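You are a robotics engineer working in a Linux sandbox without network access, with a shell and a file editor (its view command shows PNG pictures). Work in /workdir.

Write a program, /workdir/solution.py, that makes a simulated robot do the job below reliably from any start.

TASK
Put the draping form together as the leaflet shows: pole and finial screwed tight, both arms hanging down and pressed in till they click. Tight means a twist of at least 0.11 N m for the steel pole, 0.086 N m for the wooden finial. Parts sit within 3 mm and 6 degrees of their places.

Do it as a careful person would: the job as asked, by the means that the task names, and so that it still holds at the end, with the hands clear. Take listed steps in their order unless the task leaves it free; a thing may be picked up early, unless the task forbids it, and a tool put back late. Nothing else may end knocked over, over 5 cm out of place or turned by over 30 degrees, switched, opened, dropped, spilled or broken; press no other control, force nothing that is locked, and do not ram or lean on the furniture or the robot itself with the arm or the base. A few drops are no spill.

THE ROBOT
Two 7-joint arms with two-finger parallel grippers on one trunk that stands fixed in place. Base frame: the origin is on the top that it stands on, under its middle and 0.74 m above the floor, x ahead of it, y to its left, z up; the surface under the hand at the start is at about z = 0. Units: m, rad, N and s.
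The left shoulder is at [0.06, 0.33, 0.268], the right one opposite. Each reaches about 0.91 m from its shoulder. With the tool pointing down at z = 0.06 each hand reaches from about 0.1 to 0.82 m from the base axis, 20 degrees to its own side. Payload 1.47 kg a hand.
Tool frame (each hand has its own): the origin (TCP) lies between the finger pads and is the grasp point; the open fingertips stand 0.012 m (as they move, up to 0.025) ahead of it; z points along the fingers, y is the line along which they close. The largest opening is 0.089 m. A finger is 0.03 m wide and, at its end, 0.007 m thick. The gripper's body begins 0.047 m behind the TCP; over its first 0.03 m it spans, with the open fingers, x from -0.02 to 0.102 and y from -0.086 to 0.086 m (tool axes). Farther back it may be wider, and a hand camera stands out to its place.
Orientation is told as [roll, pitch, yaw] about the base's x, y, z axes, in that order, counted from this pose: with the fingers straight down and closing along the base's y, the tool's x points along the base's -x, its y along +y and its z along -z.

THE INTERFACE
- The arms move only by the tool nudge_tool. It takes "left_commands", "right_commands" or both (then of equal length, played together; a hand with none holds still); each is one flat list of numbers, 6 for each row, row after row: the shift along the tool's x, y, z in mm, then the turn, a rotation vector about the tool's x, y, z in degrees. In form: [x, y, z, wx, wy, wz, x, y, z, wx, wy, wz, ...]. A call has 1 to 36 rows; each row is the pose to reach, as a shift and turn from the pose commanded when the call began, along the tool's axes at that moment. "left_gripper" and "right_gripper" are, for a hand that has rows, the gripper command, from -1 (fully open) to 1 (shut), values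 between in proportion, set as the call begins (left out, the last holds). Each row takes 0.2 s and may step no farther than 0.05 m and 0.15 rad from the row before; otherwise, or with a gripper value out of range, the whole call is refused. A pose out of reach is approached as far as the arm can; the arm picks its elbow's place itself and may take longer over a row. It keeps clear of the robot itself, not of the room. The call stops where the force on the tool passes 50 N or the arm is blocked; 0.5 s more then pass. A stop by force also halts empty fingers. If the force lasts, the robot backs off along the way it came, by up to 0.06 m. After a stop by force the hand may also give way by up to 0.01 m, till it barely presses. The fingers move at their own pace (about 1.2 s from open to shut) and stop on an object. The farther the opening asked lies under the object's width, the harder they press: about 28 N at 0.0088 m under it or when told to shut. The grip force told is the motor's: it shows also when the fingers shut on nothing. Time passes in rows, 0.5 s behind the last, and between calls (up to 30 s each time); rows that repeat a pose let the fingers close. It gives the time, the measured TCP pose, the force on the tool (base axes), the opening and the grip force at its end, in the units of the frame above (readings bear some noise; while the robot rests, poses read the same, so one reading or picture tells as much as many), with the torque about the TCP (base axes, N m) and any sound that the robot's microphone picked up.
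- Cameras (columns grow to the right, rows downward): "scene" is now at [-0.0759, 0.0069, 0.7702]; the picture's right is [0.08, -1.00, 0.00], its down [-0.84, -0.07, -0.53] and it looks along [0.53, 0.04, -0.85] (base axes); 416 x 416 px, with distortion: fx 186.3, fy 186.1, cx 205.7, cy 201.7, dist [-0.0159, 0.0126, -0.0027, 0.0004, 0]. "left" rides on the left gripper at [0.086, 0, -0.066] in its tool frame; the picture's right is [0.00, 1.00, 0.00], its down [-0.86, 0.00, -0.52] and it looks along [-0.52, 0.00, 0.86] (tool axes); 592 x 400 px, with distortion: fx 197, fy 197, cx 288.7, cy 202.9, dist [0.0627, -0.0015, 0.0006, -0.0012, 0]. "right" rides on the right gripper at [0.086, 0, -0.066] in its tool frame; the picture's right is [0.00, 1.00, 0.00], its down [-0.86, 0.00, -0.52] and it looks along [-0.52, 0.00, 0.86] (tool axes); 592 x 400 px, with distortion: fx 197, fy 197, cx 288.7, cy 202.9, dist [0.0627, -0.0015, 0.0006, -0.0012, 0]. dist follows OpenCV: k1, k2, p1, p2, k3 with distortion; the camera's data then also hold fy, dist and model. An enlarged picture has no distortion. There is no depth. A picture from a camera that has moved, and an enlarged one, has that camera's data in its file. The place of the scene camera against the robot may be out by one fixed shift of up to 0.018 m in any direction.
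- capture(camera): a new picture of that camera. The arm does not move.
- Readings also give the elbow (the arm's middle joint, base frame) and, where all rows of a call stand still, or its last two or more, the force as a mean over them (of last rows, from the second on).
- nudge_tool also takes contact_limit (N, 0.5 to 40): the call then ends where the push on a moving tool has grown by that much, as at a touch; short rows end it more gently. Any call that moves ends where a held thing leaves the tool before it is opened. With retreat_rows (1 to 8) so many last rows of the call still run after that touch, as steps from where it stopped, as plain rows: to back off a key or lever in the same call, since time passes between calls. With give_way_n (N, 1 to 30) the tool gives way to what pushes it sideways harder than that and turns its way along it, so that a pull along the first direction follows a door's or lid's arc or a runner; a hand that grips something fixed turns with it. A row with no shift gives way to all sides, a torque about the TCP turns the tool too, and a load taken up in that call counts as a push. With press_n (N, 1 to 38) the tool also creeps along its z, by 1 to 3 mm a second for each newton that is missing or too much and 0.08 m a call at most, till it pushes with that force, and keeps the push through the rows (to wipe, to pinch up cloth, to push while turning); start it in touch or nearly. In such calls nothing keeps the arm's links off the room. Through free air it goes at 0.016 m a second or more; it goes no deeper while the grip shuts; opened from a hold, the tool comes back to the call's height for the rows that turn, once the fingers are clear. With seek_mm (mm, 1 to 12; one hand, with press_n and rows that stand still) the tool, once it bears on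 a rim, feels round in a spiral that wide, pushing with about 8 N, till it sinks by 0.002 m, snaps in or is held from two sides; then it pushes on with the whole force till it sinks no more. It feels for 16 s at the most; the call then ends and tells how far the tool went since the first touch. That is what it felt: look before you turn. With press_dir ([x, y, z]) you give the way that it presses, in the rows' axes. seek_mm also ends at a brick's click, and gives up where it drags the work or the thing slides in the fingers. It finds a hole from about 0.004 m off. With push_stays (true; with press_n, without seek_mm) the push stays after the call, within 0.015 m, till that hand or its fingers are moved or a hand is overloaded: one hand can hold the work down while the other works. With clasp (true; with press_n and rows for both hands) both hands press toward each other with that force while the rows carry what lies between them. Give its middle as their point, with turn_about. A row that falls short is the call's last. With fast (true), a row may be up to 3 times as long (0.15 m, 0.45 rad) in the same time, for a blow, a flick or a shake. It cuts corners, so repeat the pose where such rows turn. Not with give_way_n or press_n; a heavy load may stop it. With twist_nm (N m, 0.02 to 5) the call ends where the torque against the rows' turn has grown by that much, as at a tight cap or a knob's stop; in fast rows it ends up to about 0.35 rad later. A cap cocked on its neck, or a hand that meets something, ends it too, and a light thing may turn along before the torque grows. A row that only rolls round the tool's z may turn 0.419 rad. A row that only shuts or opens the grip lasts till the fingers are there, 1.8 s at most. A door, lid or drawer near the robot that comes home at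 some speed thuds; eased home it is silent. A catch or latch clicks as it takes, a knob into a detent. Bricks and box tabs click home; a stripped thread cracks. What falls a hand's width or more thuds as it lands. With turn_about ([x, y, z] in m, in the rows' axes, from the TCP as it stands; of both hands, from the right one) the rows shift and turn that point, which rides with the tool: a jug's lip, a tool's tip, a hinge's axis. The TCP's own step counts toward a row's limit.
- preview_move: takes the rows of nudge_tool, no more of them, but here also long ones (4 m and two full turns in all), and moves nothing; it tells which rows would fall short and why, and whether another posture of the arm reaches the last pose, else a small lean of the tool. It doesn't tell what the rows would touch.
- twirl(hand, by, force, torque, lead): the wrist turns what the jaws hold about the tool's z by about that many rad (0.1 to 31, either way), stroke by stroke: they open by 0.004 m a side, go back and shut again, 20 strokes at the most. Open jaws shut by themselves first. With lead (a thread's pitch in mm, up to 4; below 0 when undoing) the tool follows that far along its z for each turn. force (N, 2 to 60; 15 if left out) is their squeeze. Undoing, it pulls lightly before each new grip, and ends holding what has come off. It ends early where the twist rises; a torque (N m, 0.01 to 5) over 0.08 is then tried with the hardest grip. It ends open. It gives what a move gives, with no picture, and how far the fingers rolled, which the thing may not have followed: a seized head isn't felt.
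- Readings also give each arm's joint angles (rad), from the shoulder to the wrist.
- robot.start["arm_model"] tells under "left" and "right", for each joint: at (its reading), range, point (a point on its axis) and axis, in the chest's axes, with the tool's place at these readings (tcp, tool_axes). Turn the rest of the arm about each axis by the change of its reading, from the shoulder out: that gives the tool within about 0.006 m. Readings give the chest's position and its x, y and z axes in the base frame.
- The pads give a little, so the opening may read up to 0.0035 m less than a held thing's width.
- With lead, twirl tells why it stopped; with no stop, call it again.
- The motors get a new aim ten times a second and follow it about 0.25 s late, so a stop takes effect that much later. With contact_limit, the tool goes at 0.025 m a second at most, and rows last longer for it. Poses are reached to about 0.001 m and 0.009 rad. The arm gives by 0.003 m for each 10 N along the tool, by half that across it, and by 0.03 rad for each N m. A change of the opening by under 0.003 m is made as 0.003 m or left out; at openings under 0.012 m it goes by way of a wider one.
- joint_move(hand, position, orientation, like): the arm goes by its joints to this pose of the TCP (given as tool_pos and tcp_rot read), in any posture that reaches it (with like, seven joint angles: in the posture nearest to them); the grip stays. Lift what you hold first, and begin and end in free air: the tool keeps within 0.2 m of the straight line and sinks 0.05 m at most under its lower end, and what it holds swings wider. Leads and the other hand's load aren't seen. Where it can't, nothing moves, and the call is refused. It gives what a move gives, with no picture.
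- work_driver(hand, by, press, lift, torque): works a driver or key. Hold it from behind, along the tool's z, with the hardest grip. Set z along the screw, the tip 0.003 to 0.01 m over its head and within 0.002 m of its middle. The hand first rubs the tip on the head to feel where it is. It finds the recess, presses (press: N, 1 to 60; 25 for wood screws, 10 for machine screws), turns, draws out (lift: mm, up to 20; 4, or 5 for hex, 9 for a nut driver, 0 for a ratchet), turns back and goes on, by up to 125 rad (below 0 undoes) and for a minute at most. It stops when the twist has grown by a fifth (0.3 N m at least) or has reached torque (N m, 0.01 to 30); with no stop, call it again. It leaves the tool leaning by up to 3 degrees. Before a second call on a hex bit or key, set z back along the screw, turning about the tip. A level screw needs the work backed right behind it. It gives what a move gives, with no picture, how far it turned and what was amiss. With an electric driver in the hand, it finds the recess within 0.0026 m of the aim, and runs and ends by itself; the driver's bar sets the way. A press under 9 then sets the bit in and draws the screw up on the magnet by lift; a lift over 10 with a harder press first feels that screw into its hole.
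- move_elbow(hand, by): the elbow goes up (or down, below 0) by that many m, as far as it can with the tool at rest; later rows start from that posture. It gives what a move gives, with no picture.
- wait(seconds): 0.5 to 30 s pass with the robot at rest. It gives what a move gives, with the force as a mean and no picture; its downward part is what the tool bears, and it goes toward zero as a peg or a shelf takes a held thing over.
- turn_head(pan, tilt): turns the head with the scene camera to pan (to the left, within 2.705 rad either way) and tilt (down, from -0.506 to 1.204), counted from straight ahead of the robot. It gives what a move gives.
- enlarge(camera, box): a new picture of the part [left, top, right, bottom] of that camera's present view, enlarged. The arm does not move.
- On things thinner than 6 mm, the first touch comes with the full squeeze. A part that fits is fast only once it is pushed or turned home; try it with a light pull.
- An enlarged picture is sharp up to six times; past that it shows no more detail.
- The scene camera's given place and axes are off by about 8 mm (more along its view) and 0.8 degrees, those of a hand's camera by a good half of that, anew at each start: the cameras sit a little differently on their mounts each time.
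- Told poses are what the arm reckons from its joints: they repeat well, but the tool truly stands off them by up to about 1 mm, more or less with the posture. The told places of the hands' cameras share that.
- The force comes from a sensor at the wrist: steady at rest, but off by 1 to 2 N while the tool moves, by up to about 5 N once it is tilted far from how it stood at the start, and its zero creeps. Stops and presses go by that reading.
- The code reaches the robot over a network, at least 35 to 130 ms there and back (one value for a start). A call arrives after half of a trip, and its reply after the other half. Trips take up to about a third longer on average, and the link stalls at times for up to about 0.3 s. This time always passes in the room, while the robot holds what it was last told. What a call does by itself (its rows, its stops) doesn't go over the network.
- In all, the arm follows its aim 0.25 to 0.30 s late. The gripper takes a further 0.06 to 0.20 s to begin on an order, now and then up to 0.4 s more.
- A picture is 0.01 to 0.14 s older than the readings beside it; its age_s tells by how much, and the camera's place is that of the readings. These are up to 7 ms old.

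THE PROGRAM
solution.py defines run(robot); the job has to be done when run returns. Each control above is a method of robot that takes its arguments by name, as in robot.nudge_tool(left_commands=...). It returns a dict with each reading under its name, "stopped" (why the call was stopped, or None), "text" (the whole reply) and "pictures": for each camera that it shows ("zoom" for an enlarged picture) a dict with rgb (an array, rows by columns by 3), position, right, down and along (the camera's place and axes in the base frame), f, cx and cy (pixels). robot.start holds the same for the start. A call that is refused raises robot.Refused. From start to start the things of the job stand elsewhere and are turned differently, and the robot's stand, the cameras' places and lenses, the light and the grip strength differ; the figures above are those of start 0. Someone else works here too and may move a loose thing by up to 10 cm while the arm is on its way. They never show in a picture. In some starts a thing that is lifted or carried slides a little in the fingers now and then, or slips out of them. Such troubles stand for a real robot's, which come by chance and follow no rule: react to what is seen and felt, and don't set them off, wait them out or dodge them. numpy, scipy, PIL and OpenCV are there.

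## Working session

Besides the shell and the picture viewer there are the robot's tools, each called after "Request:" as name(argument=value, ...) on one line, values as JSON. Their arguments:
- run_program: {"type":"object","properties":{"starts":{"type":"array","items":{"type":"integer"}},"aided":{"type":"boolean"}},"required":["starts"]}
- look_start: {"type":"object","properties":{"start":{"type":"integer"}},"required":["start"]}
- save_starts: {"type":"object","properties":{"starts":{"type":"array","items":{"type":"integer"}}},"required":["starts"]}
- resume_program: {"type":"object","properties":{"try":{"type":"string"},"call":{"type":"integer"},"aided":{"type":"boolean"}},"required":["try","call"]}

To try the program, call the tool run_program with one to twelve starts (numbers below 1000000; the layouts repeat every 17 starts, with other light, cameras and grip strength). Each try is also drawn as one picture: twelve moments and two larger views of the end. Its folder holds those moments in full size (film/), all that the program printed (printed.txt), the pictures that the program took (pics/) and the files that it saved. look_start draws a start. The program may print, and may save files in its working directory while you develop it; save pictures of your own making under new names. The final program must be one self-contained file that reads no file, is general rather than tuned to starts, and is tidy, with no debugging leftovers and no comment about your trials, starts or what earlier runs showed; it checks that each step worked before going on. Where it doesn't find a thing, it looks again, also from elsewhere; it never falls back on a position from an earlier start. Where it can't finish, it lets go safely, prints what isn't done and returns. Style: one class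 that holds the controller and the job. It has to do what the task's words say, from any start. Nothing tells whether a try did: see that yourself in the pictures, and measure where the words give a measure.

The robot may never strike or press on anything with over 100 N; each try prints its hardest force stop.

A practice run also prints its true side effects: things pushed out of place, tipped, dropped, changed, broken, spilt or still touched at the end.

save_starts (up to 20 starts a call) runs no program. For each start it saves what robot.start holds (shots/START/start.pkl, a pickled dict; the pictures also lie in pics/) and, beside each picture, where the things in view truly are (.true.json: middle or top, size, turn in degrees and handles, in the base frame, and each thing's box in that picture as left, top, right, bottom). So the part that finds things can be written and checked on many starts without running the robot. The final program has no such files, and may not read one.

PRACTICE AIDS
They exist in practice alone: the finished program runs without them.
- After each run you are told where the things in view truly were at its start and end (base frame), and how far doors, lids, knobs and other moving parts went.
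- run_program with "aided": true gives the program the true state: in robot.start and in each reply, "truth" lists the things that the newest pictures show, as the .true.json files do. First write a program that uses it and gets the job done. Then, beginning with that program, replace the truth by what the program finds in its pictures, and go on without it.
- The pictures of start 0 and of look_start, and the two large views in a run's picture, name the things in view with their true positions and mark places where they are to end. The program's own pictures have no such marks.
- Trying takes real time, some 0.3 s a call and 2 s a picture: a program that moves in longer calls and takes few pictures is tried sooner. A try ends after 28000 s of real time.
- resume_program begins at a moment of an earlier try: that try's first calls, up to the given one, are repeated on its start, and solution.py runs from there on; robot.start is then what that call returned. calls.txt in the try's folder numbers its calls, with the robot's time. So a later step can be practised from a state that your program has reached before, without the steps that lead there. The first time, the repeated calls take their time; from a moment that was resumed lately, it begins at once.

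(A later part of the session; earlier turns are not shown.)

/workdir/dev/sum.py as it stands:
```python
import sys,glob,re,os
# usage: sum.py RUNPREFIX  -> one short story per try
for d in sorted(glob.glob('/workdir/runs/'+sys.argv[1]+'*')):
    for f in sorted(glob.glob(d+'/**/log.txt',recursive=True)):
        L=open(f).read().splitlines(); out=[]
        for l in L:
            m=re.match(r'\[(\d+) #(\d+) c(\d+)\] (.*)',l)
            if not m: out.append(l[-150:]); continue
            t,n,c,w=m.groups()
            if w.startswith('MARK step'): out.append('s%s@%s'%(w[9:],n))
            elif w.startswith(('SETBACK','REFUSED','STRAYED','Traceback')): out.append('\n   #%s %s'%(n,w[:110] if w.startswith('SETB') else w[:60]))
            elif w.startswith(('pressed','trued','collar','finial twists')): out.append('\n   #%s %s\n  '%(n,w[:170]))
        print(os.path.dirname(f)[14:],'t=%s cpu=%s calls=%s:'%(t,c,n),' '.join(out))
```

Request:
run_program(starts=[68,56,63,54])

```text
start 68: the program ran to its end; ended at 1149 s after 725 calls; force stops 0; side effects: none; picture: runs/027_start68/film.png
truly, at the start (base frame, m): cast iron foot middle [0.277, -0.034, 0.022], turned -37.0 degrees; ring pincushion middle [0.385, 0.065, 0.012], turned -106.0 degrees; skirt cage middle [0.24, 0.32, 0.039], turned -46.0 degrees; linen torso middle [0.459, -0.081, 0.131], turned -43.0 degrees; neck plate middle [0.354, -0.226, 0.005], turned 175.0 degrees; steel pole middle [0.187, 0.171, 0.119], turned -70.0 degrees; wooden finial middle [0.177, 0.022, 0.013], turned -39.0 degrees; padded arm middle [0.564, -0.344, 0.016], turned 143.0 degrees; padded arm middle [0.511, -0.183, 0.016], turned 138.0 degrees; draping form leaflet middle [0.475, 0.361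, 0.133], turned -72.0 degrees; peg block middle [0.197, 0.143, 0.015], turned -70.0 degrees
truly, at the end (base frame, m): cast iron foot middle [0.277, -0.034, 0.022], turned -38.0 degrees; ring pincushion middle [0.277, -0.033, 0.058], turned -132.0 degrees; skirt cage middle [0.277, -0.034, 0.131], turned -40.0 degrees; linen torso middle [0.278, -0.032, 0.302], turned -125.0 degrees; neck plate middle [0.28, -0.032, 0.42], turned 109.0 degrees; steel pole middle [0.277, -0.034, 0.133], turned -90.0 degrees; wooden finial middle [0.281, -0.031, 0.445], turned -50.0 degrees; padded arm middle [0.346, 0.142, 0.016], turned 169.0 degrees; padded arm middle [0.385, 0.109, 0.01], turned -108.0 degrees
The draping form is put together.

start 56: the program ran to its end; ended at 1400 s after 846 calls; force stops 0; side effects: none; picture: runs/027_start56/film.png
truly, at the start (base frame, m): cast iron foot middle [0.252, -0.086, 0.022], turned 31.0 degrees; ring pincushion middle [0.254, 0.113, 0.012], turned -44.0 degrees; skirt cage middle [0.233, 0.311, 0.039], turned -73.0 degrees; linen torso middle [0.525, -0.103, 0.131], turned -58.0 degrees; neck plate middle [0.353, -0.172, 0.005], turned 89.0 degrees; steel pole middle [0.147, 0.097, 0.119], turned -86.0 degrees; wooden finial middle [0.365, 0.047, 0.015], turned -120.0 degrees; padded arm middle [0.523, -0.36, 0.016], turned 92.0 degrees; padded arm middle [0.357, -0.332, 0.016], turned 122.0 degrees; draping form leaflet middle [0.514, 0.303, 0.133], turned -69.0 degrees; peg block middle [0.149, 0.067, 0.015], turned -86.0 degrees
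truly, at the end (base frame, m): cast iron foot middle [0.245, -0.078, 0.022], turned 21.0 degrees; ring pincushion middle [0.245, -0.078, 0.058], turned -38.0 degrees; skirt cage middle [0.245, -0.078, 0.131], turned -74.0 degrees; linen torso middle [0.246, -0.078, 0.302], turned -128.0 degrees; neck plate middle [0.248, -0.078, 0.42], turned 5.0 degrees; steel pole middle [0.245, -0.078, 0.133], turned -110.0 degrees; wooden finial middle [0.248, -0.078, 0.445], turned -119.0 degrees; padded arm middle [0.199, -0.137, 0.281], turned -38.0 degrees; padded arm middle [0.214, 0.014, 0.022], turned 177.0 degrees
making room: the fingers met something on their way to the finial
making room: the fingers met something on their way to the finial
making room: no place was found for the finial
the finial: the finial did not go down on to its seat
The draping form is put together.

start 63: the program ran to its end; ended at 1447 s after 864 calls; force stops 0; side effects: none; picture: runs/027_start63/film.png
truly, at the start (base frame, m): cast iron foot middle [0.168, 0.111, 0.022], turned -85.0 degrees; ring pincushion middle [0.393, 0.217, 0.012], turned -101.0 degrees; skirt cage middle [0.448, 0.41, 0.039], turned -103.0 degrees; linen torso middle [0.437, -0.048, 0.131], turned 126.0 degrees; neck plate middle [0.233, -0.023, 0.005], turned 19.0 degrees; steel pole middle [0.272, 0.369, 0.119], turned -113.0 degrees; wooden finial middle [0.308, 0.223, 0.015], turned -8.0 degrees; padded arm middle [0.203, -0.209, 0.016], turned 87.0 degrees; padded arm middle [0.258, -0.169, 0.016], turned 73.0 degrees; draping form leaflet middle [0.69, 0.29, 0.133], turned -117.0 degrees; peg block middle [0.26, 0.341, 0.015], turned -113.0 degrees
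truly, at the end (base frame, m): cast iron foot middle [0.168, 0.112, 0.022], turned -86.0 degrees; ring pincushion middle [0.167, 0.112, 0.058], turned -87.0 degrees; skirt cage middle [0.168, 0.112, 0.131], turned 179.0 degrees; linen torso middle [0.166, 0.112, 0.302], turned 126.0 degrees; neck plate middle [0.163, 0.111, 0.42], turned -18.0 degrees; steel pole middle [0.168, 0.112, 0.133], turned 164.0 degrees; wooden finial middle [0.163, 0.11, 0.445], turned -11.0 degrees; padded arm middle [0.26, 0.095, 0.016], turned 139.0 degrees; padded arm middle [0.295, 0.233, 0.016], turned 132.0 degrees
the pincushion: the ring slipped out of the fingers
the pincushion: the ring is not where it was
the neck plate: the plate slipped out of the fingers
The draping form is put together.

start 54: the program ran to its end; ended at 1481 s after 910 calls; force stops 0; side effects: none; picture: runs/027_start54/film.png
truly, at the start (base frame, m): cast iron foot middle [0.259, -0.057, 0.022], turned 156.0 degrees; ring pincushion middle [0.289, 0.16, 0.012], turned -64.0 degrees; skirt cage middle [0.212, 0.265, 0.039], turned -52.0 degrees; linen torso middle [0.497, -0.044, 0.131], turned -72.0 degrees; neck plate middle [0.209, -0.234, 0.005], turned 37.0 degrees; steel pole middle [0.147, 0.129, 0.119], turned -64.0 degrees; wooden finial middle [0.383, 0.124, 0.013], turned -22.0 degrees; padded arm middle [0.553, -0.253, 0.016], turned 95.0 degrees; padded arm middle [0.396, -0.202, 0.016], turned 101.0 degrees; draping form leaflet middle [0.453, 0.374, 0.133], turned -69.0 degrees; peg block middle [0.16, 0.102, 0.015], turned -64.0 degrees
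truly, at the end (base frame, m): cast iron foot middle [0.259, -0.057, 0.022], turned 155.0 degrees; ring pincushion middle [0.259, -0.057, 0.058], turned 43.0 degrees; skirt cage middle [0.259, -0.057, 0.131], turned 83.0 degrees; linen torso middle [0.257, -0.056, 0.302], turned 159.0 degrees; neck plate middle [0.256, -0.056, 0.42], turned -3.0 degrees; wooden finial middle [0.256, -0.057, 0.445], turned -22.0 degrees; padded arm middle [0.367, 0.109, 0.01], turned -75.0 degrees; padded arm middle [0.169, -0.008, 0.016], turned -9.0 degrees
making room: the plate slipped out of the fingers
making room: the plate slipped out of the fingers
making room: the plate slipped out of the fingers
the pincushion: the ring is not where it was
the cage: the cage slipped out of the fingers
The draping form is put together.
```

```bash
cd /workdir; python3 dev/sum.py 027; sed -n '/MARK step8/,$p' runs/027_start68/log.txt | grep -v "  best\|  option" | cut -c1-170
```

```text
027_start54 t=1478 cpu=169 calls=905: s0@84 
   #151 SETBACK making room the plate slipped out of the fingers 
   #184 SETBACK making room the plate slipped out of the fingers 
   #218 SETBACK making room the plate slipped out of the fingers s1@228 s2@277 
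   #309 collar 43 [0 0 0.112 0.1455 0.1312 0.1623 0.1321 0.1079 0.0465 0.0351 -0.0068 -0.0552 -0.0653 -0.0714 0.0449 0.1056 0.1632] [1.40 1.00 -0.20]
   s3@311 
   #335 SETBACK the pincushion the ring is not where it was s4@400 
   #430 SETBACK the cage the cage slipped out of the fingers s5@480 s6@489 s7@536 s8@581 
   #636 finial twists [0 0 0.01 0.14 0.22]
   s9@640 
   #768 pressed False [0.79 -0.57 26.59]
   s10@773 
   #897 pressed False [0.65 -0.54 20.93]
   s11@902
027_start56 t=1397 cpu=154 calls=845: s0@82 
   #127 SETBACK making room the fingers met something on their way to the finial 
   #153 SETBACK making room the fingers met something on their way to the finial 
   #182 SETBACK making room no place was found for the finial s1@225 
   #276 trued up 1.104 [-2.58 -0.10 194.99]
   s2@281 
   #300 collar 28 [0 0 0.0979 0.1745 0.1448 0.199 0.1611] [0.00 -0.30 1.00]
   s3@302 s4@357 s5@399 s6@405 s7@454 s8@501 
   #578 SETBACK the finial the finial did not go down on to its seat 
   #614 trued up 3.616 [0.15 -1.73 33.38]
   
   #622 finial twists [0 0 0.1 0.26 0.32]
   s9@626 
   #719 pressed True [-0.82 -0.27 1.11]
   s10@724 
   #837 pressed False [-0.61 -0.75 2.27]
   s11@842
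027_start63 t=1442 cpu=180 calls=860: s0@96 s1@184 s2@234 
   #260 collar 39 [0 0 0.0971 0.1203 0.1203 0.1085 0.1275 0.1451 0.1633 0.2601] [0.2 0.6 -0.2]
   s3@262 
   #292 SETBACK the pincushion the ring slipped out of the fingers 
   #303 SETBACK the pincushion the ring is not where it was s4@368 s5@412 s6@448 s7@500 
   #525 SETBACK the neck plate the plate slipped out of the fingers s8@573 
   #629 trued up 6.481 [-1.15 -3.34 31.92]
   
   #637 finial twists [0 0 0 0.22 0.17]
   s9@641 
   #740 pressed False [-0.72 -0.09 2.78]
   s10@745 
   #853 pressed False [0.34 1.53 -0.80]
   s11@858
027_start68 t=1146 cpu=130 calls=724: s0@77 s1@138 s2@189 
   #220 collar 19 [0 0 -0.0166 -0.0415 0.0313 0.0899 0.0985 0.1099 0.0996 0.1358 0.1302 0.1813 0.2489] [0.00 1.00 0.30]
   s3@222 s4@286 s5@335 s6@344 s7@394 s8@436 
   #495 finial twists [0 0 0.06 0.17 0.21]
   s9@499 
   #608 pressed False [0.17 -0.61 -7.33]
   s10@613 
   #716 pressed False [0.38 0.63 3.83]
   s11@721
[605 #436 c80] MARK step8
[609 #445 c81] refresh 0.6607 317 [2.09 0.88 -0.00] []
[619 #451 c85] inspected finial [0.1987 0.2964 0.2885 0.2714 0.8607 0.3833 0.4291 0.3573 0] 0.8298 [0.3026 -0.4191 -0.0003] [0.00 0.00 1.00]
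[619 #451 c85] tilt finial 0
[624 #455 c85] close look finial 0.9847 0.9847 150 [-0.4027 -0.3177 0.0477]
[626 #457 c85] close look finial 0.9739 0.9679 307 [0.0643 -0.2215 0.674]
[630 #460 c85] closed finial 0.0264 26.7 [-0.2 0.1 0.2] [0.4236 0.4035 -0.1737]
[632 #462 c86] load finial 0.9741 116 [-1.02 -0.42 0.76] [-0.0579 0.5618 -0.0009]
[632 #462 c86] MARK finial_taken
[639 #466 c86] load finial 0.8996 120 [0.7376 -0.1506 -0.4101] [0.4147 0.0654 0.0041]
[646 #470 c87] bar 18 None
[646 #471 c87] load finial 0.8992 119 [0.242 -0.035 -0.1243] [-0.0396 -0.0339 0.0001]
[651 #477 c87] line up finial 0.9569 76 [-0.111 0.2494 0.7648] 0.6753 678 [-0.2481 -0.4647 0.0904]
[656 #483 c88] line up finial 0.9711 116 [-0.7999 -0.1034 0.0106] 0.699 652 [0.084 0.3374 0.0978]
[660 #487 c88] lowered finial True 6.23 [0.1 0.3 0.3] [0 0] [0.2049 -0.1785]
[660 #487 c88] MARK finial_on
[729 #488 c88] twirl False 16.93 3.223
[796 #489 c88] twirl False 16.58 0.1115
[835 #490 c88] twirl True 4.765 -0.858
[835 #490 c88] MARK finial_twirled
[842 #495 c88] finial twists [0 0 0.06 0.17 0.21]
[845 #498 c89] upper 0.5039 360 [-1.14 0.74 0.07] [0.64 -0.02 -41.44]
[849 #499 c89] MARK step9
[856 #509 c90] refresh 0.6386 319 [2.42 0.77 0.02] []
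[868 #516 c94] inspected arm 1 [0.7298 0.5435 0.3799 0.4201 0.6622 0.6198 0.4083 0.4115 0] 0.6703 [0.6145 -0.2832 0.0248] [0.4734 -0.3265 0.8181]
[868 #516 c97]   pressing right 2.668 0.4355 135 0 50
[883 #522 c101] upper 0.5818 416 [0.93 1.86 -0.04] [0.42 -0.12 -4.36]
[894 #525 c101] spun 135 [0.2 0.2 -0.3] [-0.03 0 -0.01]
[896 #528 c101] upper 0.6768 415 [-0.41 -1.47 0.11] [-0.47 0.42 -4.36]
[905 #534 c102] close look arm 1 0.8495 0.8495 187 [0.42 -1.31 0.03]
[906 #536 c102] close look arm 1 0.8201 0.7996 381 [-0.0323 0.0259 0.0663]
[910 #539 c102] closed arm 1 0.0232 27 [0.2 0.5 -0.2] [-0.5051 -0.3294 -0.0852]
[912 #541 c102] load arm 1 0.804 176 [0.3502 -0.9398 0.1072] [-1.88 -0.32 -0.12]
[912 #541 c103]   hand over 35 [2.29 2.52 2.96 3.09]
[917 #545 c103] load arm 1 0.8254 179 [-0.6354 0.6069 0.3334] [-1.42 0.36 0.40]
[924 #550 c103] taker sees 0.8989 94 [0.55 1.18 0.54]
[931 #555 c103] taken over None 0.0236 [-1.50 0.00 2.70] [1.30 -0.40 -2.80]
[933 #559 c103] handed 0.7685 295 [0.73 1.38 1.34] [0.9728 -0.357 -0.1538]
[946 #567 c104] upper 0.7573 248 [1.19 -1.24 0.01] [-0.2894 -0.1828 -0.1266]
[954 #573 c104] holding 50 None 0.0384 [0 -0.6 0.6]
[955 #576 c104] line up 0.827 0.9444 [0.41 -2.48 -1.22] [0.48 -0.70 -1.83]
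[957 #579 c105] line up 0.7451 0.5789 [0.28 1.39 -0.90] [0.66 -1.36 -1.17]
[962 #583 c105] MARK arm 1_offered
[963 #584 c105] entered stopped in row 5 (left hand): the force on the tool changed by as much as was asked; the commanded pose now lies on the row's line, as far along a
[964 #585 c105]   squeeze 1.362 0.6679 0.9 0 [0.10 0.66 -1.36] False
[965 #586 c105]   squeeze 2.027 1.361 1.8 -0.1396 [0.10 0.38 -2.03] False
[966 #587 c105]   squeeze 4.133 2.941 2.7 -0.6304 [0.20 0.09 -4.13] False
[967 #588 c105]   squeeze 6.105 4.496 3.6 -1.2 [-0.30 0.55 -6.10] False
[968 #589 c105]   squeeze 8.021 6.41 4.5 -1.825 [-0.30 1.10 -8.02] False
[969 #590 c105]   squeeze 8.629 6.63 5.4 -2.402 [-0.10 0.54 -8.63] False
[970 #591 c105]   squeeze 10.13 8.158 6.3 -3.061 [-0.30 1.17 -10.13] False
[971 #592 c105]   squeeze 12.8 10.35 7.2 -3.675 [-0.50 1.85 -12.80] False
[972 #593 c105]   squeeze 14.43 11.96 8.1 -4.341 [-2.00 1.73 -14.43] False
[973 #594 c105]   squeeze 14.79 12.35 9 -4.972 [-2.10 1.37 -14.79] False
[974 #595 c105]   squeeze 17.01 14.54 9.9 -5.589 [-2.39 1.99 -17.01] False
[975 #596 c105]   squeeze 18.57 15.82 10.8 -6.156 [-2.49 2.54 -18.57] False
[976 #597 c105]   squeeze 20.32 17.15 11.7 -6.754 [-2.39 2.62 -20.32] False
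[977 #598 c105]   squeeze 22.9 19.34 12.6 -7.412 [-2.49 3.24 -22.90] False
[978 #599 c105]   squeeze 24.48 20.54 13.5 -8.103 [-2.29 2.84 -24.48] False
[978 #600 c105]   squeeze 25.53 21.51 14.4 -8.852 [-2.59 3.42 -25.53] False
[980 #601 c105]   squeeze 27.48 23.37 15.3 -9.595 [-2.69 3.38 -27.48] False
[980 #602 c105]   squeeze 28.89 24.17 16.2 -10.31 [-2.19 3.24 -28.89] False
[981 #603 c105]   squeeze 31.14 26.25 17.1 -11.14 [-4.29 3.64 -31.14] False
[982 #604 c105]   squeeze 32.41 27.8 18 -11.96 [-4.79 3.53 -32.41] False
[983 #605 c105]   relax 15.8 12.2
[984 #606 c105]   relax 8.086 6.067
[985 #607 c105]   relax 3.509 1.904
[986 #608 c105]   relax 2.845 1.459
[986 #608 c105] pressed False [0.17 -0.61 -7.33]
[991 #613 c105] upper 0.6903 267 [-0.96 -1.83 -0.13] [-0.25 0.26 -1.33]
[991 #613 c105] MARK step10
[997 #622 c106] refresh 0.588 364 [2.62 2.04 0.02] []
[1008 #628 c110] inspected arm 2 [0.7169 0.6062 0.4376 0.4139 0.7044 0.7782 0.4167 0.3123 0] 0.7483 [0.5548 -0.1167 0.0221] [-0.5088 0.5219 0.6847]
[1008 #628 c113]   pressing left 5.197 2.658 60 0 61
[1008 #628 c113]   pressing left 5.101 2.658 75 0 61
[1008 #628 c120]   pressing right 2.88 0.4538 -165 0 51
[1008 #628 c120]   pressing right 2.868 0.4538 -180 0 51
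[1029 #633 c124] upper 0.6059 458 [-1.91 0.32 -0.16] [-0.0686 0.0925 0.041]
[1041 #636 c124] spun -180 [0.5 0.7 -0.1] [-0.06 -0.03 -0.02]
[1044 #639 c124] upper 0.6498 456 [-0.336 0.4373 -0.173] [-0.0459 0.1907 0.1458]
[1052 #645 c125] close look arm 2 0.6329 0.6329 183 [0.824 -0.33 0.0328]
[1053 #647 c125] close look arm 2 0.6322 0.6237 371 [-0.0735 -0.1148 0.067]
[1057 #650 c125] closed arm 2 0.0232 27.7 [0.4 0.7 -0.2] [0.086 -0.4351 0.0661]
[1060 #654 c126] load arm 2 0.4821 166 [-0.04 -0.71 -1.09] [-2.20 0.66 0.10]
[1060 #654 c127]   hand over 43 [2.80 2.87 2.88 2.89]
[1068 #658 c127] load arm 2 0.5666 172 [-1.31 -0.29 -0.06] [0.9372 0.1195 -0.1874]
[1075 #663 c127] taker sees 0.8404 94 [0.1037 0.7415 -0.1538]
[1079 #665 c127] taken over None 0.0355 [-2.90 1.90 4.20] [2.50 -1.80 -4.90]
[1083 #669 c127] handed 0.6409 307 [-0.17 -0.94 1.33] [0.6914 0.5119 0.494]
[1096 #676 c128] upper 0.7076 231 [-0.41 -1.10 -0.26] [-0.14 0.05 -2.41]
[1101 #679 c128] holding 60 None 0.0388 [-0.1 0 0.1]
[1102 #682 c129] line up 0.6018 0.6323 [0.13 1.53 -0.04] [0.43 -0.33 -1.42]
[1104 #685 c129] line up 0.6159 0.6628 [0.77 0.66 -1.75] [1.13 0.08 -1.26]
[1109 #689 c129] MARK arm 2_offered
[1110 #690 c129] entered None [-0.43 -0.05 -3.60] [-0.4 -0.2 0.5]
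[1111 #691 c129]   squeeze 0.1144 0.1418 0.9 0 [-0.0982 -0.1651 -0.1144] False
[1112 #692 c129]   squeeze 0.08389 0.05793 1.8 0.009703 [-0.0989 0.0564 -0.0839] False
[1113 #693 c129]   squeeze 0.1098 -0.001405 2.7 0.00531 [-0.0988 0.1954 -0.1098] False
[1114 #694 c129]   squeeze 0.4763 0.3693 3.6 -0.01976 [-0.1931 -0.1607 -0.4763] False
[1115 #695 c129]   squeeze 2.933 1.718 4.5 -0.03461 [0.24 0.32 -2.93] False
[1116 #696 c129]   squeeze 4.806 3.403 5.4 -0.64 [0.17 1.48 -4.81] False
[1117 #697 c129]   squeeze 5.766 4.771 6.3 -1.246 [-0.12 0.43 -5.77] False
[1118 #698 c129]   squeeze 7.98 6.662 7.2 -1.725 [0.01 0.74 -7.98] False
[1119 #699 c129]   squeeze 9.359 7.488 8.1 -2.23 [0.43 0.84 -9.36] False
[1120 #700 c129]   squeeze 11.05 9.069 9 -2.839 [0.35 1.39 -11.05] False
[1121 #701 c129]   squeeze 13.51 10.9 9.9 -3.432 [0.29 1.86 -13.51] False
[1122 #702 c129]   squeeze 13.65 11.61 10.8 -4.121 [-1.41 1.34 -13.65] False
[1123 #703 c129]   squeeze 15.93 13.52 11.7 -4.665 [0.22 1.34 -15.93] False
[1124 #704 c129]   squeeze 17.01 14.43 12.6 -5.244 [-1.46 1.57 -17.01] False
[1125 #705 c129]   squeeze 19.53 17.35 13.5 -5.837 [-1.63 1.61 -19.53] False
[1126 #706 c129]   squeeze 20.53 18.15 14.4 -6.269 [-1.51 1.20 -20.53] False
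[1127 #707 c129]   squeeze 21.39 18.85 15.3 -6.726 [-1.40 1.55 -21.39] False
[1128 #708 c129]   squeeze 24.2 21.31 16.2 -7.201 [-1.26 2.39 -24.20] False
[1129 #709 c129]   squeeze 25.4 22.79 17.1 -7.694 [-1.35 1.88 -25.40] False
[1130 #710 c129]   squeeze 25.1 22.57 18 -8.087 [-1.45 2.15 -25.10] False
[1131 #711 c129]   squeeze 23.3 21.97 18.9 -8.467 [-1.28 3.71 -23.30] False
[1132 #712 c129]   squeeze 23.64 21.45 19.8 -8.591 [-0.97 2.85 -23.64] False
[1132 #713 c129]   relax 11.88 10.31
[1134 #714 c129]   relax 6.078 4.844
[1134 #715 c129]   relax 3.429 2.341
[1135 #716 c129]   relax 1.866 0.8442
[1135 #716 c129] pressed False [0.38 0.63 3.83]
[1141 #721 c129] upper 0.5478 299 [0.3363 -0.1749 -0.3057] [-0.02 -0.01 2.48]
[1141 #721 c129] MARK step11
```

View /workdir/runs/027_start68/film.png

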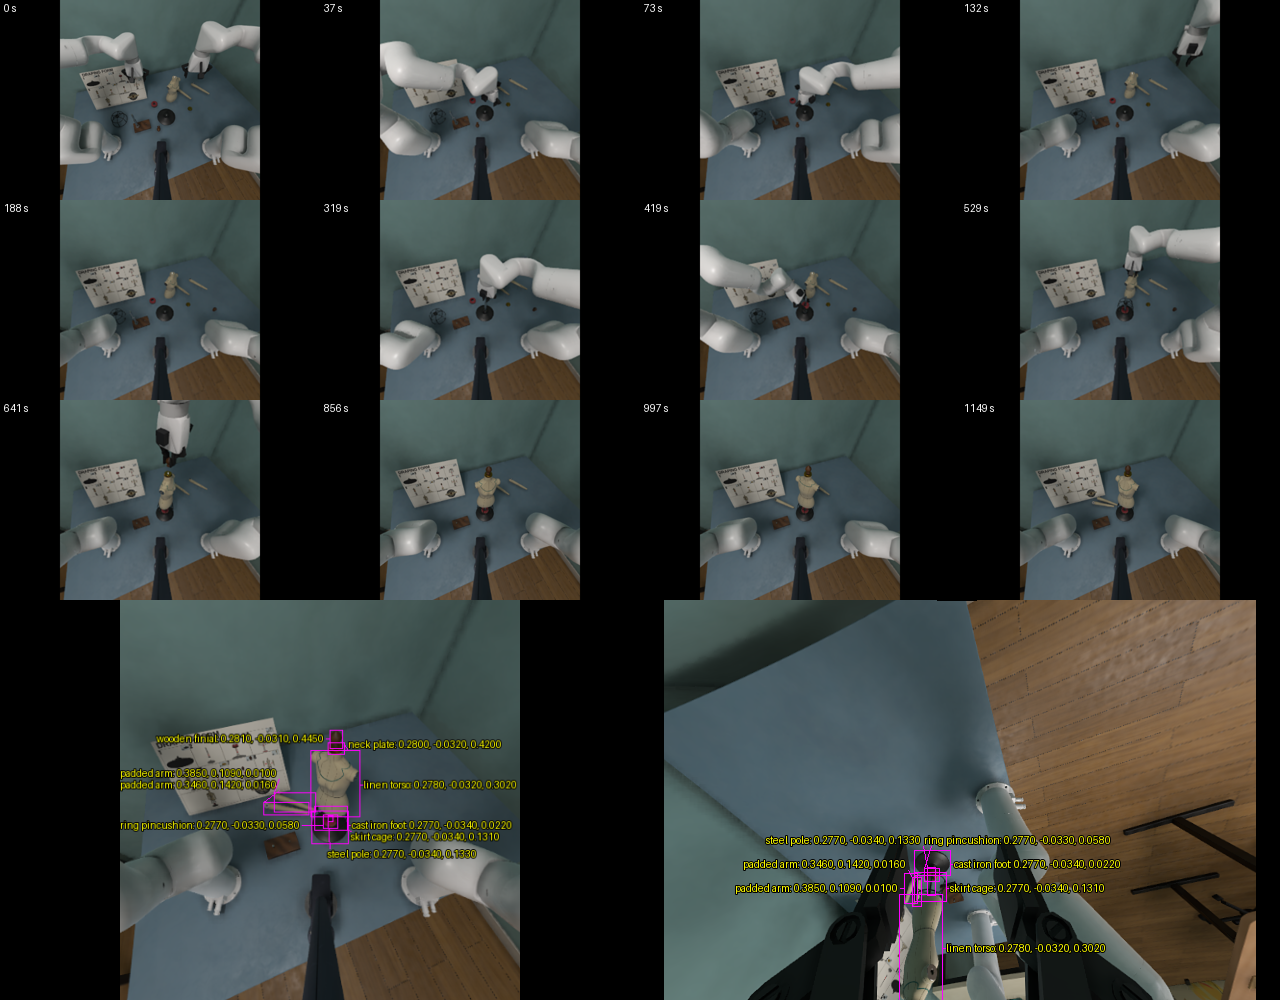

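```bash
cd /workdir; cat dev/mont.py; ls runs/027_start68/fit_05[4-9]* runs/027_start68/fit_06[1-9]*; cd runs/027_start68; python3 ../../dev/mont.py /tmp/a.png 3 0.9 fit_0559_* fit_0576_* fit_0579_*
```

```text
import sys,cv2,numpy as np,os
out,cols,scale=sys.argv[1],int(sys.argv[2]),float(sys.argv[3])
ims=[cv2.imread(f) for f in sys.argv[4:]]
g=float(os.environ.get('G',1))
if g!=1: ims=[(255*(i/255.)**g).astype(np.uint8) for i in ims]
if os.environ.get('R'): ims=[np.ascontiguousarray(i[::-1,::-1]) for i in ims]
ims=[cv2.resize(i,None,fx=scale,fy=scale,interpolation=cv2.INTER_CUBIC if scale>1 else cv2.INTER_AREA) for i in ims]
h=max(i.shape[0] for i in ims);w=max(i.shape[1] for i in ims)
rows=(len(ims)+cols-1)//cols
M=np.zeros((rows*h,cols*w,3),np.uint8)
for k,(i,f) in enumerate(zip(ims,sys.argv[4:])):
    cv2.putText(i,f.split('/')[-1][:-4],(3,14),0,0.45,(0,255,255),1)
    M[k//cols*h:k//cols*h+i.shape[0],k%cols*w:k%cols*w+i.shape[1]]=i
cv2.imwrite(out,M)
runs/027_start68/fit_0541_156_b.jpg
runs/027_start68/fit_0545_157_b.jpg
runs/027_start68/fit_0550_158_0.jpg
runs/027_start68/fit_0559_159_0.jpg
runs/027_start68/fit_0559_159_1.jpg
runs/027_start68/fit_0567_160_b.jpg
runs/027_start68/fit_0576_161_0.jpg
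runs/027_start68/fit_0576_161_1.jpg
runs/027_start68/fit_0579_162_0.jpg
runs/027_start68/fit_0579_162_1.jpg
runs/027_start68/fit_0613_163_b.jpg
runs/027_start68/fit_0622_164_0.jpg
runs/027_start68/fit_0625_165_s.jpg
runs/027_start68/fit_0628_166_s.jpg
runs/027_start68/fit_0628_167_0.jpg
runs/027_start68/fit_0628_167_1.jpg
runs/027_start68/fit_0628_168_0.jpg
runs/027_start68/fit_0628_168_1.jpg
runs/027_start68/fit_0628_169_0.jpg
runs/027_start68/fit_0628_169_1.jpg
runs/027_start68/fit_0628_170_0.jpg
runs/027_start68/fit_0628_170_1.jpg
runs/027_start68/fit_0628_171_0.jpg
runs/027_start68/fit_0628_171_1.jpg
runs/027_start68/fit_0628_172_0.jpg
runs/027_start68/fit_0628_172_1.jpg
runs/027_start68/fit_0628_173_0.jpg
runs/027_start68/fit_0628_173_1.jpg
runs/027_start68/fit_0628_174_0.jpg
runs/027_start68/fit_0628_174_1.jpg
runs/027_start68/fit_0633_175_b.jpg
runs/027_start68/fit_0639_176_b.jpg
runs/027_start68/fit_0645_177_0.jpg
runs/027_start68/fit_0647_178_0.jpg
runs/027_start68/fit_0647_178_1.jpg
runs/027_start68/fit_0652_179_b.jpg
runs/027_start68/fit_0653_180_b.jpg
runs/027_start68/fit_0654_181_0.jpg
runs/027_start68/fit_0658_182_b.jpg
runs/027_start68/fit_0663_183_0.jpg
runs/027_start68/fit_0669_184_0.jpg
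runs/027_start68/fit_0669_184_1.jpg
runs/027_start68/fit_0676_185_b.jpg
runs/027_start68/fit_0682_186_0.jpg
runs/027_start68/fit_0682_186_1.jpg
runs/027_start68/fit_0685_187_0.jpg
runs/027_start68/fit_0685_187_1.jpg
```

View /tmp/a.png

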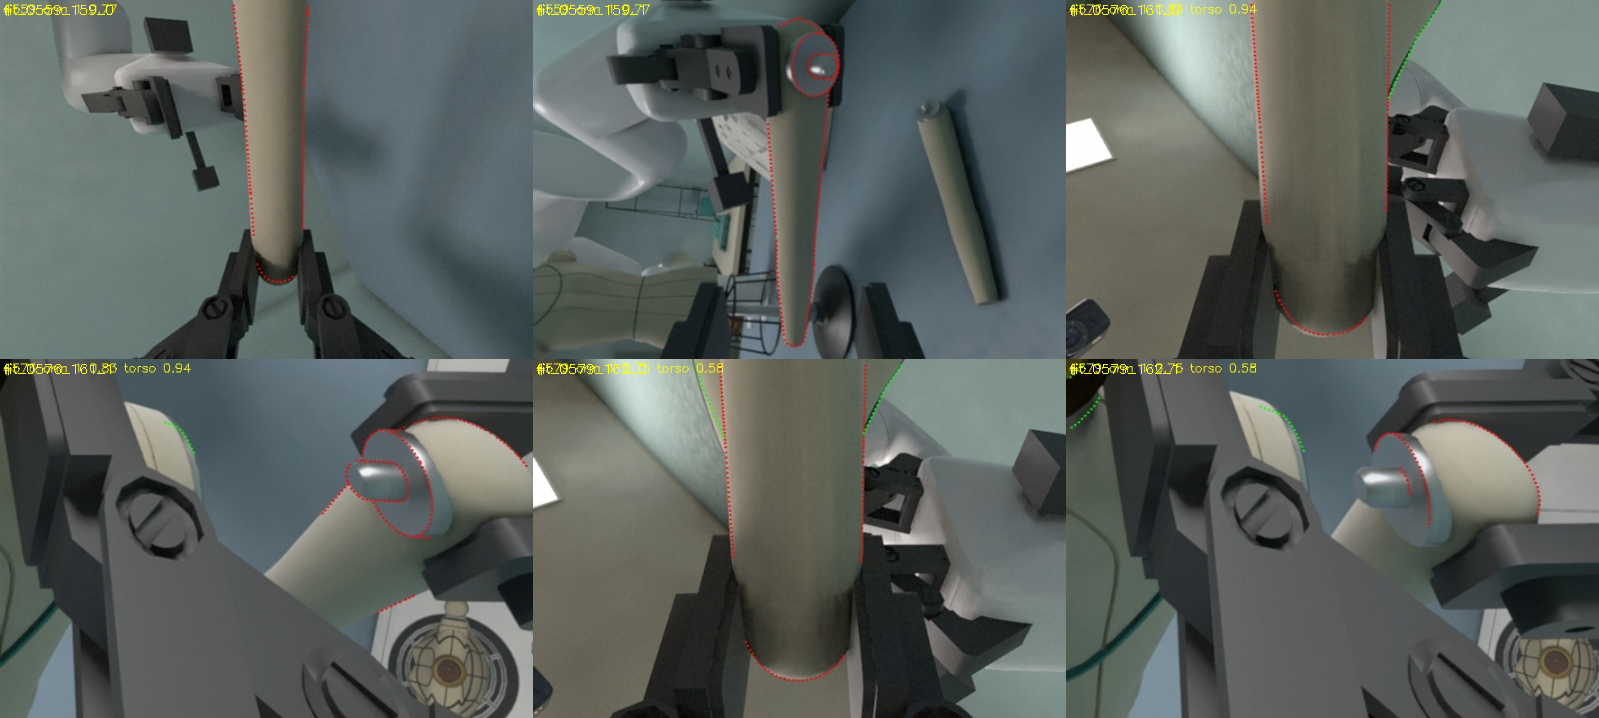

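```bash
cd /workdir; for s in 54 56 63; do echo == $s; sed -n '/MARK step9/,$p' runs/027_start$s/log.txt | grep  "inspected\|close look\|closed\|load arm\|taker\|taken\|handed\|holding\|line up\|entered\|pressed" | cut -c1-130 | sed 's/stopped in row.*/STOP/; s/^\[[0-9]* //; s/ c[0-9]*\]//' | grep -v "close look"; sed -n '/MARK step9/,$p' runs/027_start$s/log.txt | grep "squeeze\|pressed" | awk '{ if ($4=="pressed") printf "\n"; else printf "%.0f/%.0f ", $5,$6}'; done
```

```text
== 54
#655 inspected arm 1 [0.6946 0.5372 0.4869 0.4771 0.669 0.5397 0.4679 0.4754 0] 0.5344 [0.4718 -0.1905 0.0249] [0.1284
#682 closed arm 1 0.0231 27.7 [-0.10 -0.80 -1.00] [-0.0717 -0.3945 -0.2024]
#684 load arm 1 0.8584 176 [0.49 -2.17 -0.02] [-3.65 0.00 -0.05]
#688 load arm 1 0.8857 169 [-0.5893 0.2475 0.0676] [-0.2562 -0.1109 0.2237]
#693 taker sees 0.968 97 [-0.10 1.53 -0.12]
#695 taken over None 0.0235 [-0.30 1.90 0.10] [-0.30 -1.40 -1.70]
#699 handed 0.8765 294 [-0.1834 0.0144 0.1602] [-0.4856 0.8112 -0.344]
#712 holding 50 None 0.0363 [1.70 0.70 -0.30]
#715 line up 0.8892 0.2025 [-0.04 0.11 -1.01] [0.3063 -0.7592 -0.7481]
#718 line up 0.8232 0.3984 [-0.128 -0.2647 -0.2447] [0.5544 0.4624 0.0624]
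#720 entered None [0.14 -0.11 -4.00] [-0.60 1.00 0.00]
#768 pressed False [0.79 -0.57 26.59]
#788 inspected arm 2 [0.8024 0.7422 0.4668 0.4479 0.8031 0.7132 0.4738 0.4484 0] 0.7564 [0.6291 -0.2497 0.0255] [0.063
#813 closed arm 2 0.0231 28.6 [-0.1 -0.4 -0.6] [0.1668 -0.2304 -0.3711]
#815 load arm 2 0.9086 173 [-0.36 -1.00 0.74] [0.8944 0.1181 -0.0574]
#818 load arm 2 0.8956 173 [0.0724 0.1498 -0.2785] [1.10 0.18 -0.18]
#824 taker sees 0.9895 95 [-0.41 1.02 -0.72]
#826 taken over None 0.0235 [0.00 1.20 0.00] [-0.2 0 -0.7]
#830 handed 0.9374 294 [-0.5303 0.0953 -0.3041] [-0.7032 0.5166 -0.1964]
#840 holding 51 None 0.0363 [0.7 0.7 0]
#843 line up 0.8714 0.427 [-0.1193 -0.036 -0.7675] [0.83 -1.05 0.11]
#846 line up 0.786 0.4427 [-0.13 1.73 -0.06] [0.4905 -0.5071 -0.4558]
#848 entered None [-0.15 0.54 -3.59] [-0.30 1.00 -0.10]
#897 pressed False [0.65 -0.54 20.93]
0/-0 0/0 0/-0 -0/-0 -0/0 -0/-0 0/-0 0/-0 -0/-0 -0/-0 -0/-0 -0/-0 0/-0 0/-0 0/-0 -0/0 -0/-0 -0/-0 0/0 0/0 0/-0 0/-0 0/-0 -0/-0 0/-0 0/-0 0/-0 0/-0 0/1 0/1 2/2 3/2 5/4 7/6 8/6 10/8 13/11 14/12 16/13 16/13 18/15 20/17 21/18 23/19 22/19 
0/0 -0/0 -0/0 -0/-0 -0/-0 -0/0 -0/0 -0/-0 0/-0 -0/0 -0/-0 0/-0 -0/-0 -0/-0 -0/-0 -0/-0 -0/-0 0/-0 0/-0 -0/-0 -0/-0 -0/0 -0/0 -0/0 0/-0 -0/-0 1/0 2/1 4/3 5/4 7/6 7/6 8/6 9/7 11/10 13/10 14/12 15/13 17/15 18/15 19/16 21/17 23/19 24/19 26/21 
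== 56
#640 inspected arm 1 [0.8333 0.7304 0.4679 0.442 0.86 0.7334 0.4102 0.4371 0] 0.7886 [0.6003 -0.3598 0.0256] [0.0305 -
#665 closed arm 1 0.0232 27.8 [0.4 0.2 0.9] [0.3069 -0.0667 -0.2546]
#667 load arm 1 0.9189 171 [-0.00 -0.19 1.08] [3.06 0.20 0.14]
#671 load arm 1 0.8655 175 [-0.15 1.68 -0.44] [-0.2161 0.0358 0.0661]
#675 taker sees 0.8009 151 [0.38 2.12 0.23]
#677 taken over None 0.0235 [-0.2 -0.5 0.2] [0.70 -0.60 -1.00]
#681 handed 0.7829 229 [-0.26 0.85 1.19] [-4.17 -0.05 -0.18]
#691 holding 50 None 0.0383 [-0.5 -0.5 0.1]
#694 line up 0.8082 0.6498 [0.0829 0.9363 0.5218] [-0.5444 0.7983 -0.3181]
#697 line up 0.8068 0.6313 [1.04 -0.17 -0.73] [-0.3033 0.5126 -0.1796]
#699 entered STOP
#719 pressed True [-0.82 -0.27 1.11]
#738 inspected arm 2 [0.6403 0.7199 0.4808 0.5257 0.6296 0.6434 0.4782 0.456 0] 0.4596 [0.4186 -0.283 0.0239] [-0.3169
#764 closed arm 2 0.0232 28.1 [-1.10 0.90 6.40] [-0.2904 0.0175 -0.5888]
#768 load arm 2 0.4178 216 [0.2641 -0.2986 -0.0548] [0.9776 -0.0111 -0.1876]
#774 load arm 2 0.3956 214 [-1.52 0.57 0.97] [-3.53 0.30 1.45]
#779 taker sees 0.7093 150 [-0.77 1.14 -0.78]
#781 taken over None 0.0351 [4.40 -0.10 0.10] [-3.40 -0.10 -0.70]
#785 handed 0.5548 306 [0.42 1.92 -0.86] [0.14 1.08 0.75]
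#795 holding 51 None 0.0389 [-0.4 -0.4 0.4]
#798 line up 0.4067 0.6643 [-0.05 -4.18 -0.52] [-0.2793 0.9488 -0.2807]
#801 line up 0.5469 0.6573 [0.8126 0.1346 -0.9801] [-0.2038 0.4366 0.1199]
#806 entered None [-0.21 0.13 -4.95] [0.9 0.1 -0.9]
#837 pressed False [-0.61 -0.75 2.27]
1/1 0/0 1/1 1/1 1/1 1/1 2/1 3/3 5/4 6/5 7/7 9/8 11/9 11/10 13/12 15/12 
0/0 0/0 -0/0 0/0 2/2 2/2 5/5 5/5 9/8 9/8 11/9 12/11 14/13 16/14 16/14 18/15 20/18 20/18 22/19 24/21 25/22 27/24 27/24 30/27 31/27 31/28 33/29 
== 63
#656 inspected arm 1 [0.6463 0.7351 0.4583 0.4262 0.6911 0.7504 0.4378 0.4435 0] 0.5894 [0.3465 -0.131 0.0238] [0.266 
#679 closed arm 1 0.0231 28.1 [0 -0.3 0.3] [0.4825 0.3053 -0.4875]
#683 load arm 1 0.4455 218 [-0.57 0.23 1.05] [0.3316 -0.3393 -0.6011]
#689 load arm 1 0.4495 221 [-0.3952 -0.9055 -0.5857] [0.6354 0.1766 -0.2443]
#693 taker sees 0.8298 94 [-1.08 0.68 -0.08]
#695 taken over None 0.0357 [3.00 0.20 1.30] [-3.50 -1.10 -1.10]
#699 handed 0.5446 315 [-0.1308 -0.7518 0.9933] [6.75 -0.50 0.03]
#711 holding 50 None 0.0389 [0.3 0.1 0]
#714 line up 0.5978 0.8946 [0.0486 0.2725 0.4562] [0.96 -1.35 -1.25]
#717 line up 0.7086 0.6409 [0.90 -1.04 -0.07] [0.675 0.2052 -0.8439]
#722 entered None [-0.68 0.13 -3.20] [0.2 0.2 -0.4]
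#740 pressed False [-0.72 -0.09 2.78]
#759 inspected arm 2 [0.6854 0.7299 0.3957 0.3958 0.6884 0.7089 0.4663 0.4503 0] 0.5242 [0.2799 -0.2035 0.0228] [0.067
#785 closed arm 2 0.0244 28.2 [-0.3 0.8 -0.2] [-0.0788 -0.0798 0.056]
#789 load arm 2 0.4883 166 [0.04 1.11 -0.84] [-0.0908 0.7866 0.2113]
#793 load arm 2 0.5588 180 [0.38 0.09 -1.07] [5.03 0.50 -0.21]
#798 taker sees 0.866 97 [-0.62 -0.50 -1.19]
#803 taken over None 0.0288 [-3.10 -1.90 2.30] [2.20 1.00 -2.50]
#807 handed 0.7778 316 [-0.2799 -0.0854 0.1073] [1.74 -0.06 0.09]
#818 holding 50 None 0.0384 [0 -0.1 0.1]
#821 line up 0.3204 0.5724 [-0.21 1.92 -0.64] [-0.4419 -0.6123 0.3663]
#824 line up 0.5244 0.6667 [-0.151 -0.1144 0.4277] [-0.0725 0.0015 -0.2574]
#829 entered None [-0.25 0.14 -4.73] [-0.30 -1.10 0.20]
#853 pressed False [0.34 1.53 -0.80]
0/-0 -0/-0 2/1 3/2 6/5 8/7 11/8 12/9 15/12 17/14 20/16 21/17 22/19 21/18 18/17 
-0/0 0/0 2/2 3/2 5/4 7/5 9/7 11/8 11/9 14/12 16/13 17/14 20/17 21/18 24/20 25/21 27/23 29/24 31/27 33/28 
```

```bash
cd /workdir/runs/027_start68; python3 ../../dev/mont.py /tmp/a.png 3 0.9 fit_0628_171_* fit_0647_178_1.jpg fit_0628_172_* fit_0658_182_b.jpg; cd ../027_start54; grep -n "upper\|spun\|pressing\|line up\|bar \|load torso\|refresh" log.txt | tail -32 | cut -c1-150
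```

```text
246:[785 #514 c106] load torso 0.8173 255 [0.6907 0.0438 -0.5185] [-0.1263 0.3333 0.0123]
249:[790 #518 c107] load torso 0.7789 247 [-0.10 0.06 1.94] [-0.0078 0.4805 -0.2164]
250:[794 #524 c108] line up torso 0.5625 811 [0.06 0.25 -1.33] 0.8025 665 [-0.2847 0.4068 -0.0154]
251:[798 #528 c109] line up torso 0.5327 809 [-0.2658 0.12 -0.5789] 0.7687 614 [0.2405 0.0177 -0.0187]
258:[819 #545 c110] refresh 0.8465 288 [-0.4568 0.5999 -0.0513] []
272:[853 #570 c115] line up plate 0.8004 263 [-0.8478 -0.0966 0.7908] 0.7341 480 [-0.2747 -0.2606 0.1828]
273:[855 #573 c115] line up plate 0.7532 322 [0.1404 0.0407 -0.1774] 0.775 375 [0.3005 -0.3463 0.1223]
278:[870 #590 c116] refresh 0.7283 308 [-0.1458 0.1211 -0.0067] []
293:[913 #617 c122] bar 18 None
295:[915 #621 c123] line up finial 0.9896 96 [-0.2137 0.3323 0.5605] 0.7781 717 [-0.34 1.27 0.04]
296:[917 #624 c123] line up finial 0.9426 140 [-0.161 -0.1897 0.3345] 0.7406 638 [-0.5535 0.4067 0.234]
304:[1101 #639 c124] upper 0.5542 363 [-1.73 0.81 -0.16] [0.51 -0.45 -1.01]
308:[1112 #649 c125] refresh 0.6444 314 [-0.3144 -0.4313 -0.0151] []
312:[1124 #655 c132]   pressing left 3.431 1.68 0 0 60
313:[1124 #655 c138]   pressing right 3.359 1.05 120 0 61
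315:[1143 #660 c142] upper 0.4637 422 [-0.09 -2.40 -0.05] [-0.52 -0.04 -2.51]
316:[1158 #666 c142] spun 120 [-0.10 -1.60 -0.70] [-0.1 -0.08 -0.02]
317:[1160 #669 c143] upper 0.4487 414 [2.47 0.68 -0.18] [0.02 -0.54 10.99]
332:[1216 #706 c146] upper 0.6694 232 [0.8771 -0.4289 0.0098] [0.0076 -0.0629 0.6889]
334:[1228 #715 c146] line up 0.8892 0.2025 [-0.04 0.11 -1.01] [0.3063 -0.7592 -0.7481]
335:[1230 #718 c146] line up 0.8232 0.3984 [-0.128 -0.2647 -0.2447] [0.5544 0.4624 0.0624]
387:[1293 #773 c147] upper 0.5737 258 [0.67 -1.09 -0.16] [0.03 0.06 1.36]
391:[1299 #782 c147] refresh 0.5518 348 [0.0436 -0.5025 -0.0108] []
395:[1311 #788 c154]   pressing left 8.123 5.78 75 0 61
396:[1311 #788 c159]   pressing right 2.789 0.4932 165 0 51
398:[1329 #793 c163] upper 0.5613 392 [-0.7939 -0.3597 -0.0933] [-0.17 0.01 -2.20]
399:[1345 #799 c163] spun 165 [0.4 -0.3 -0.6] [0.15 0.06 -0.02]
400:[1348 #802 c164] upper 0.5162 384 [-1.59 0.51 -0.05] [0.22 -0.02 -10.88]
415:[1400 #837 c167] upper 0.607 242 [0.2208 0.0197 -0.0662] [0.1238 -0.0764 -0.0476]
417:[1407 #843 c167] line up 0.8714 0.427 [-0.1193 -0.036 -0.7675] [0.83 -1.05 0.11]
418:[1409 #846 c168] line up 0.786 0.4427 [-0.13 1.73 -0.06] [0.4905 -0.5071 -0.4558]
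471:[1472 #902 c168] upper 0.5624 264 [0.1512 -0.4301 0.0188] [-0.26 0.14 -1.27]
```

View /tmp/a.png

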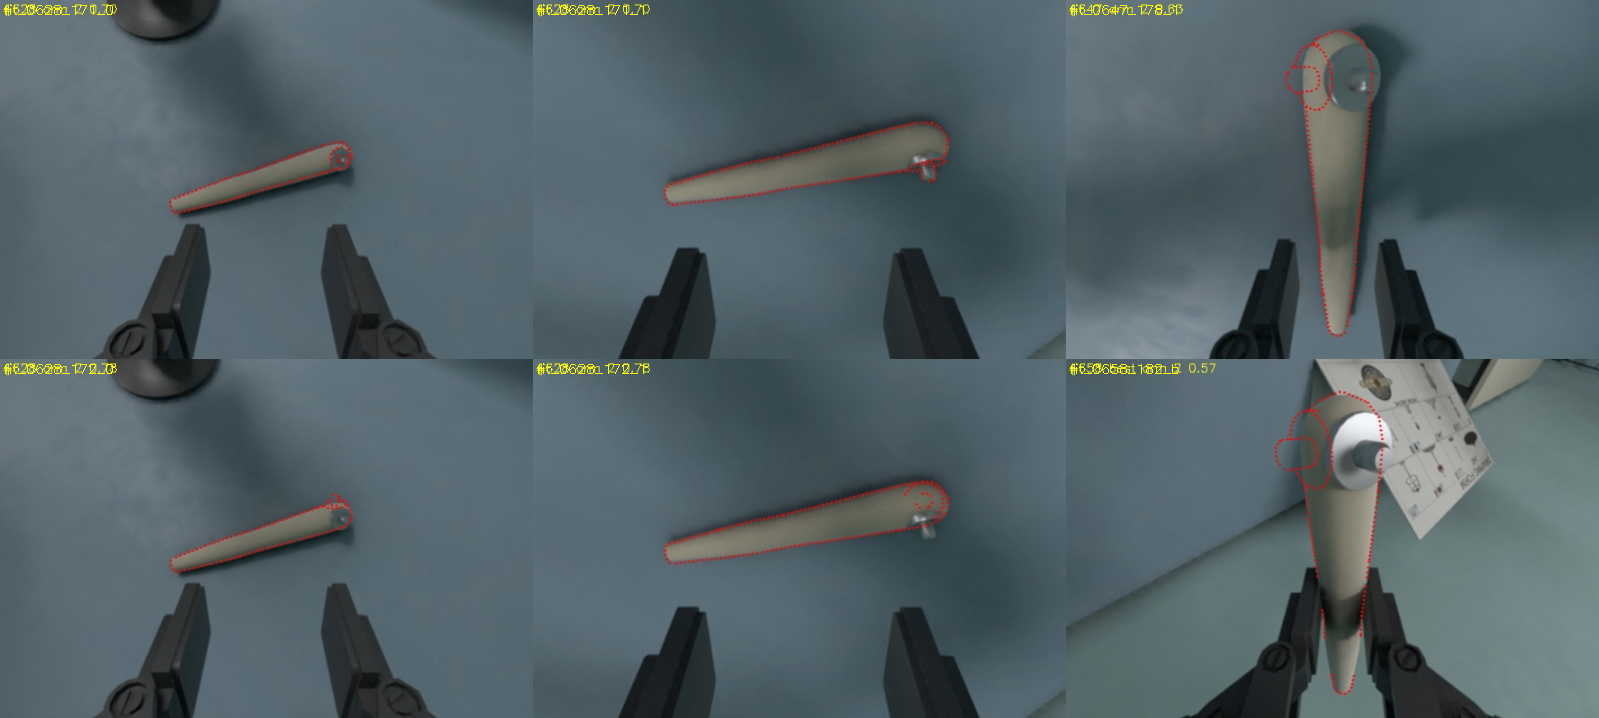

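```bash
cd /workdir/runs/027_start54; python3 ../../dev/mont.py /tmp/a.png 3 0.9 fit_0621_*_0.jpg fit_0639_* fit_0660_* fit_0669_* fit_0706_* fit_0718_*_1.jpg; grep -n "twirl\|finial" log.txt | tail -12 | cut -c1-150
```

```text
289:[898 #608 c121] MARK finial_taken
291:[903 #612 c122] load finial 0.9923 130 [0.6854 0.0737 -0.3715] [0.034 -0.0111 -0.0001]
294:[913 #618 c122] load finial 0.9669 121 [0.0411 -0.0827 -0.1378] [-0.0313 -0.0494 0.0001]
295:[915 #621 c123] line up finial 0.9896 96 [-0.2137 0.3323 0.5605] 0.7781 717 [-0.34 1.27 0.04]
296:[917 #624 c123] line up finial 0.9426 140 [-0.161 -0.1897 0.3345] 0.7406 638 [-0.5535 0.4067 0.234]
297:[923 #628 c123] lowered finial True 4.865 [0.3 -0.3 0] [0 0] [-0.0633 0.4603]
298:[923 #628 c123] MARK finial_on
299:[982 #629 c123] twirl False 17.28 2.864
300:[1051 #630 c123] twirl False 15.71 -0.1365
301:[1090 #631 c123] twirl True 5.515 -1.03
302:[1090 #631 c123] MARK finial_twirled
303:[1098 #636 c123] finial twists [0 0 0.01 0.14 0.22]
```

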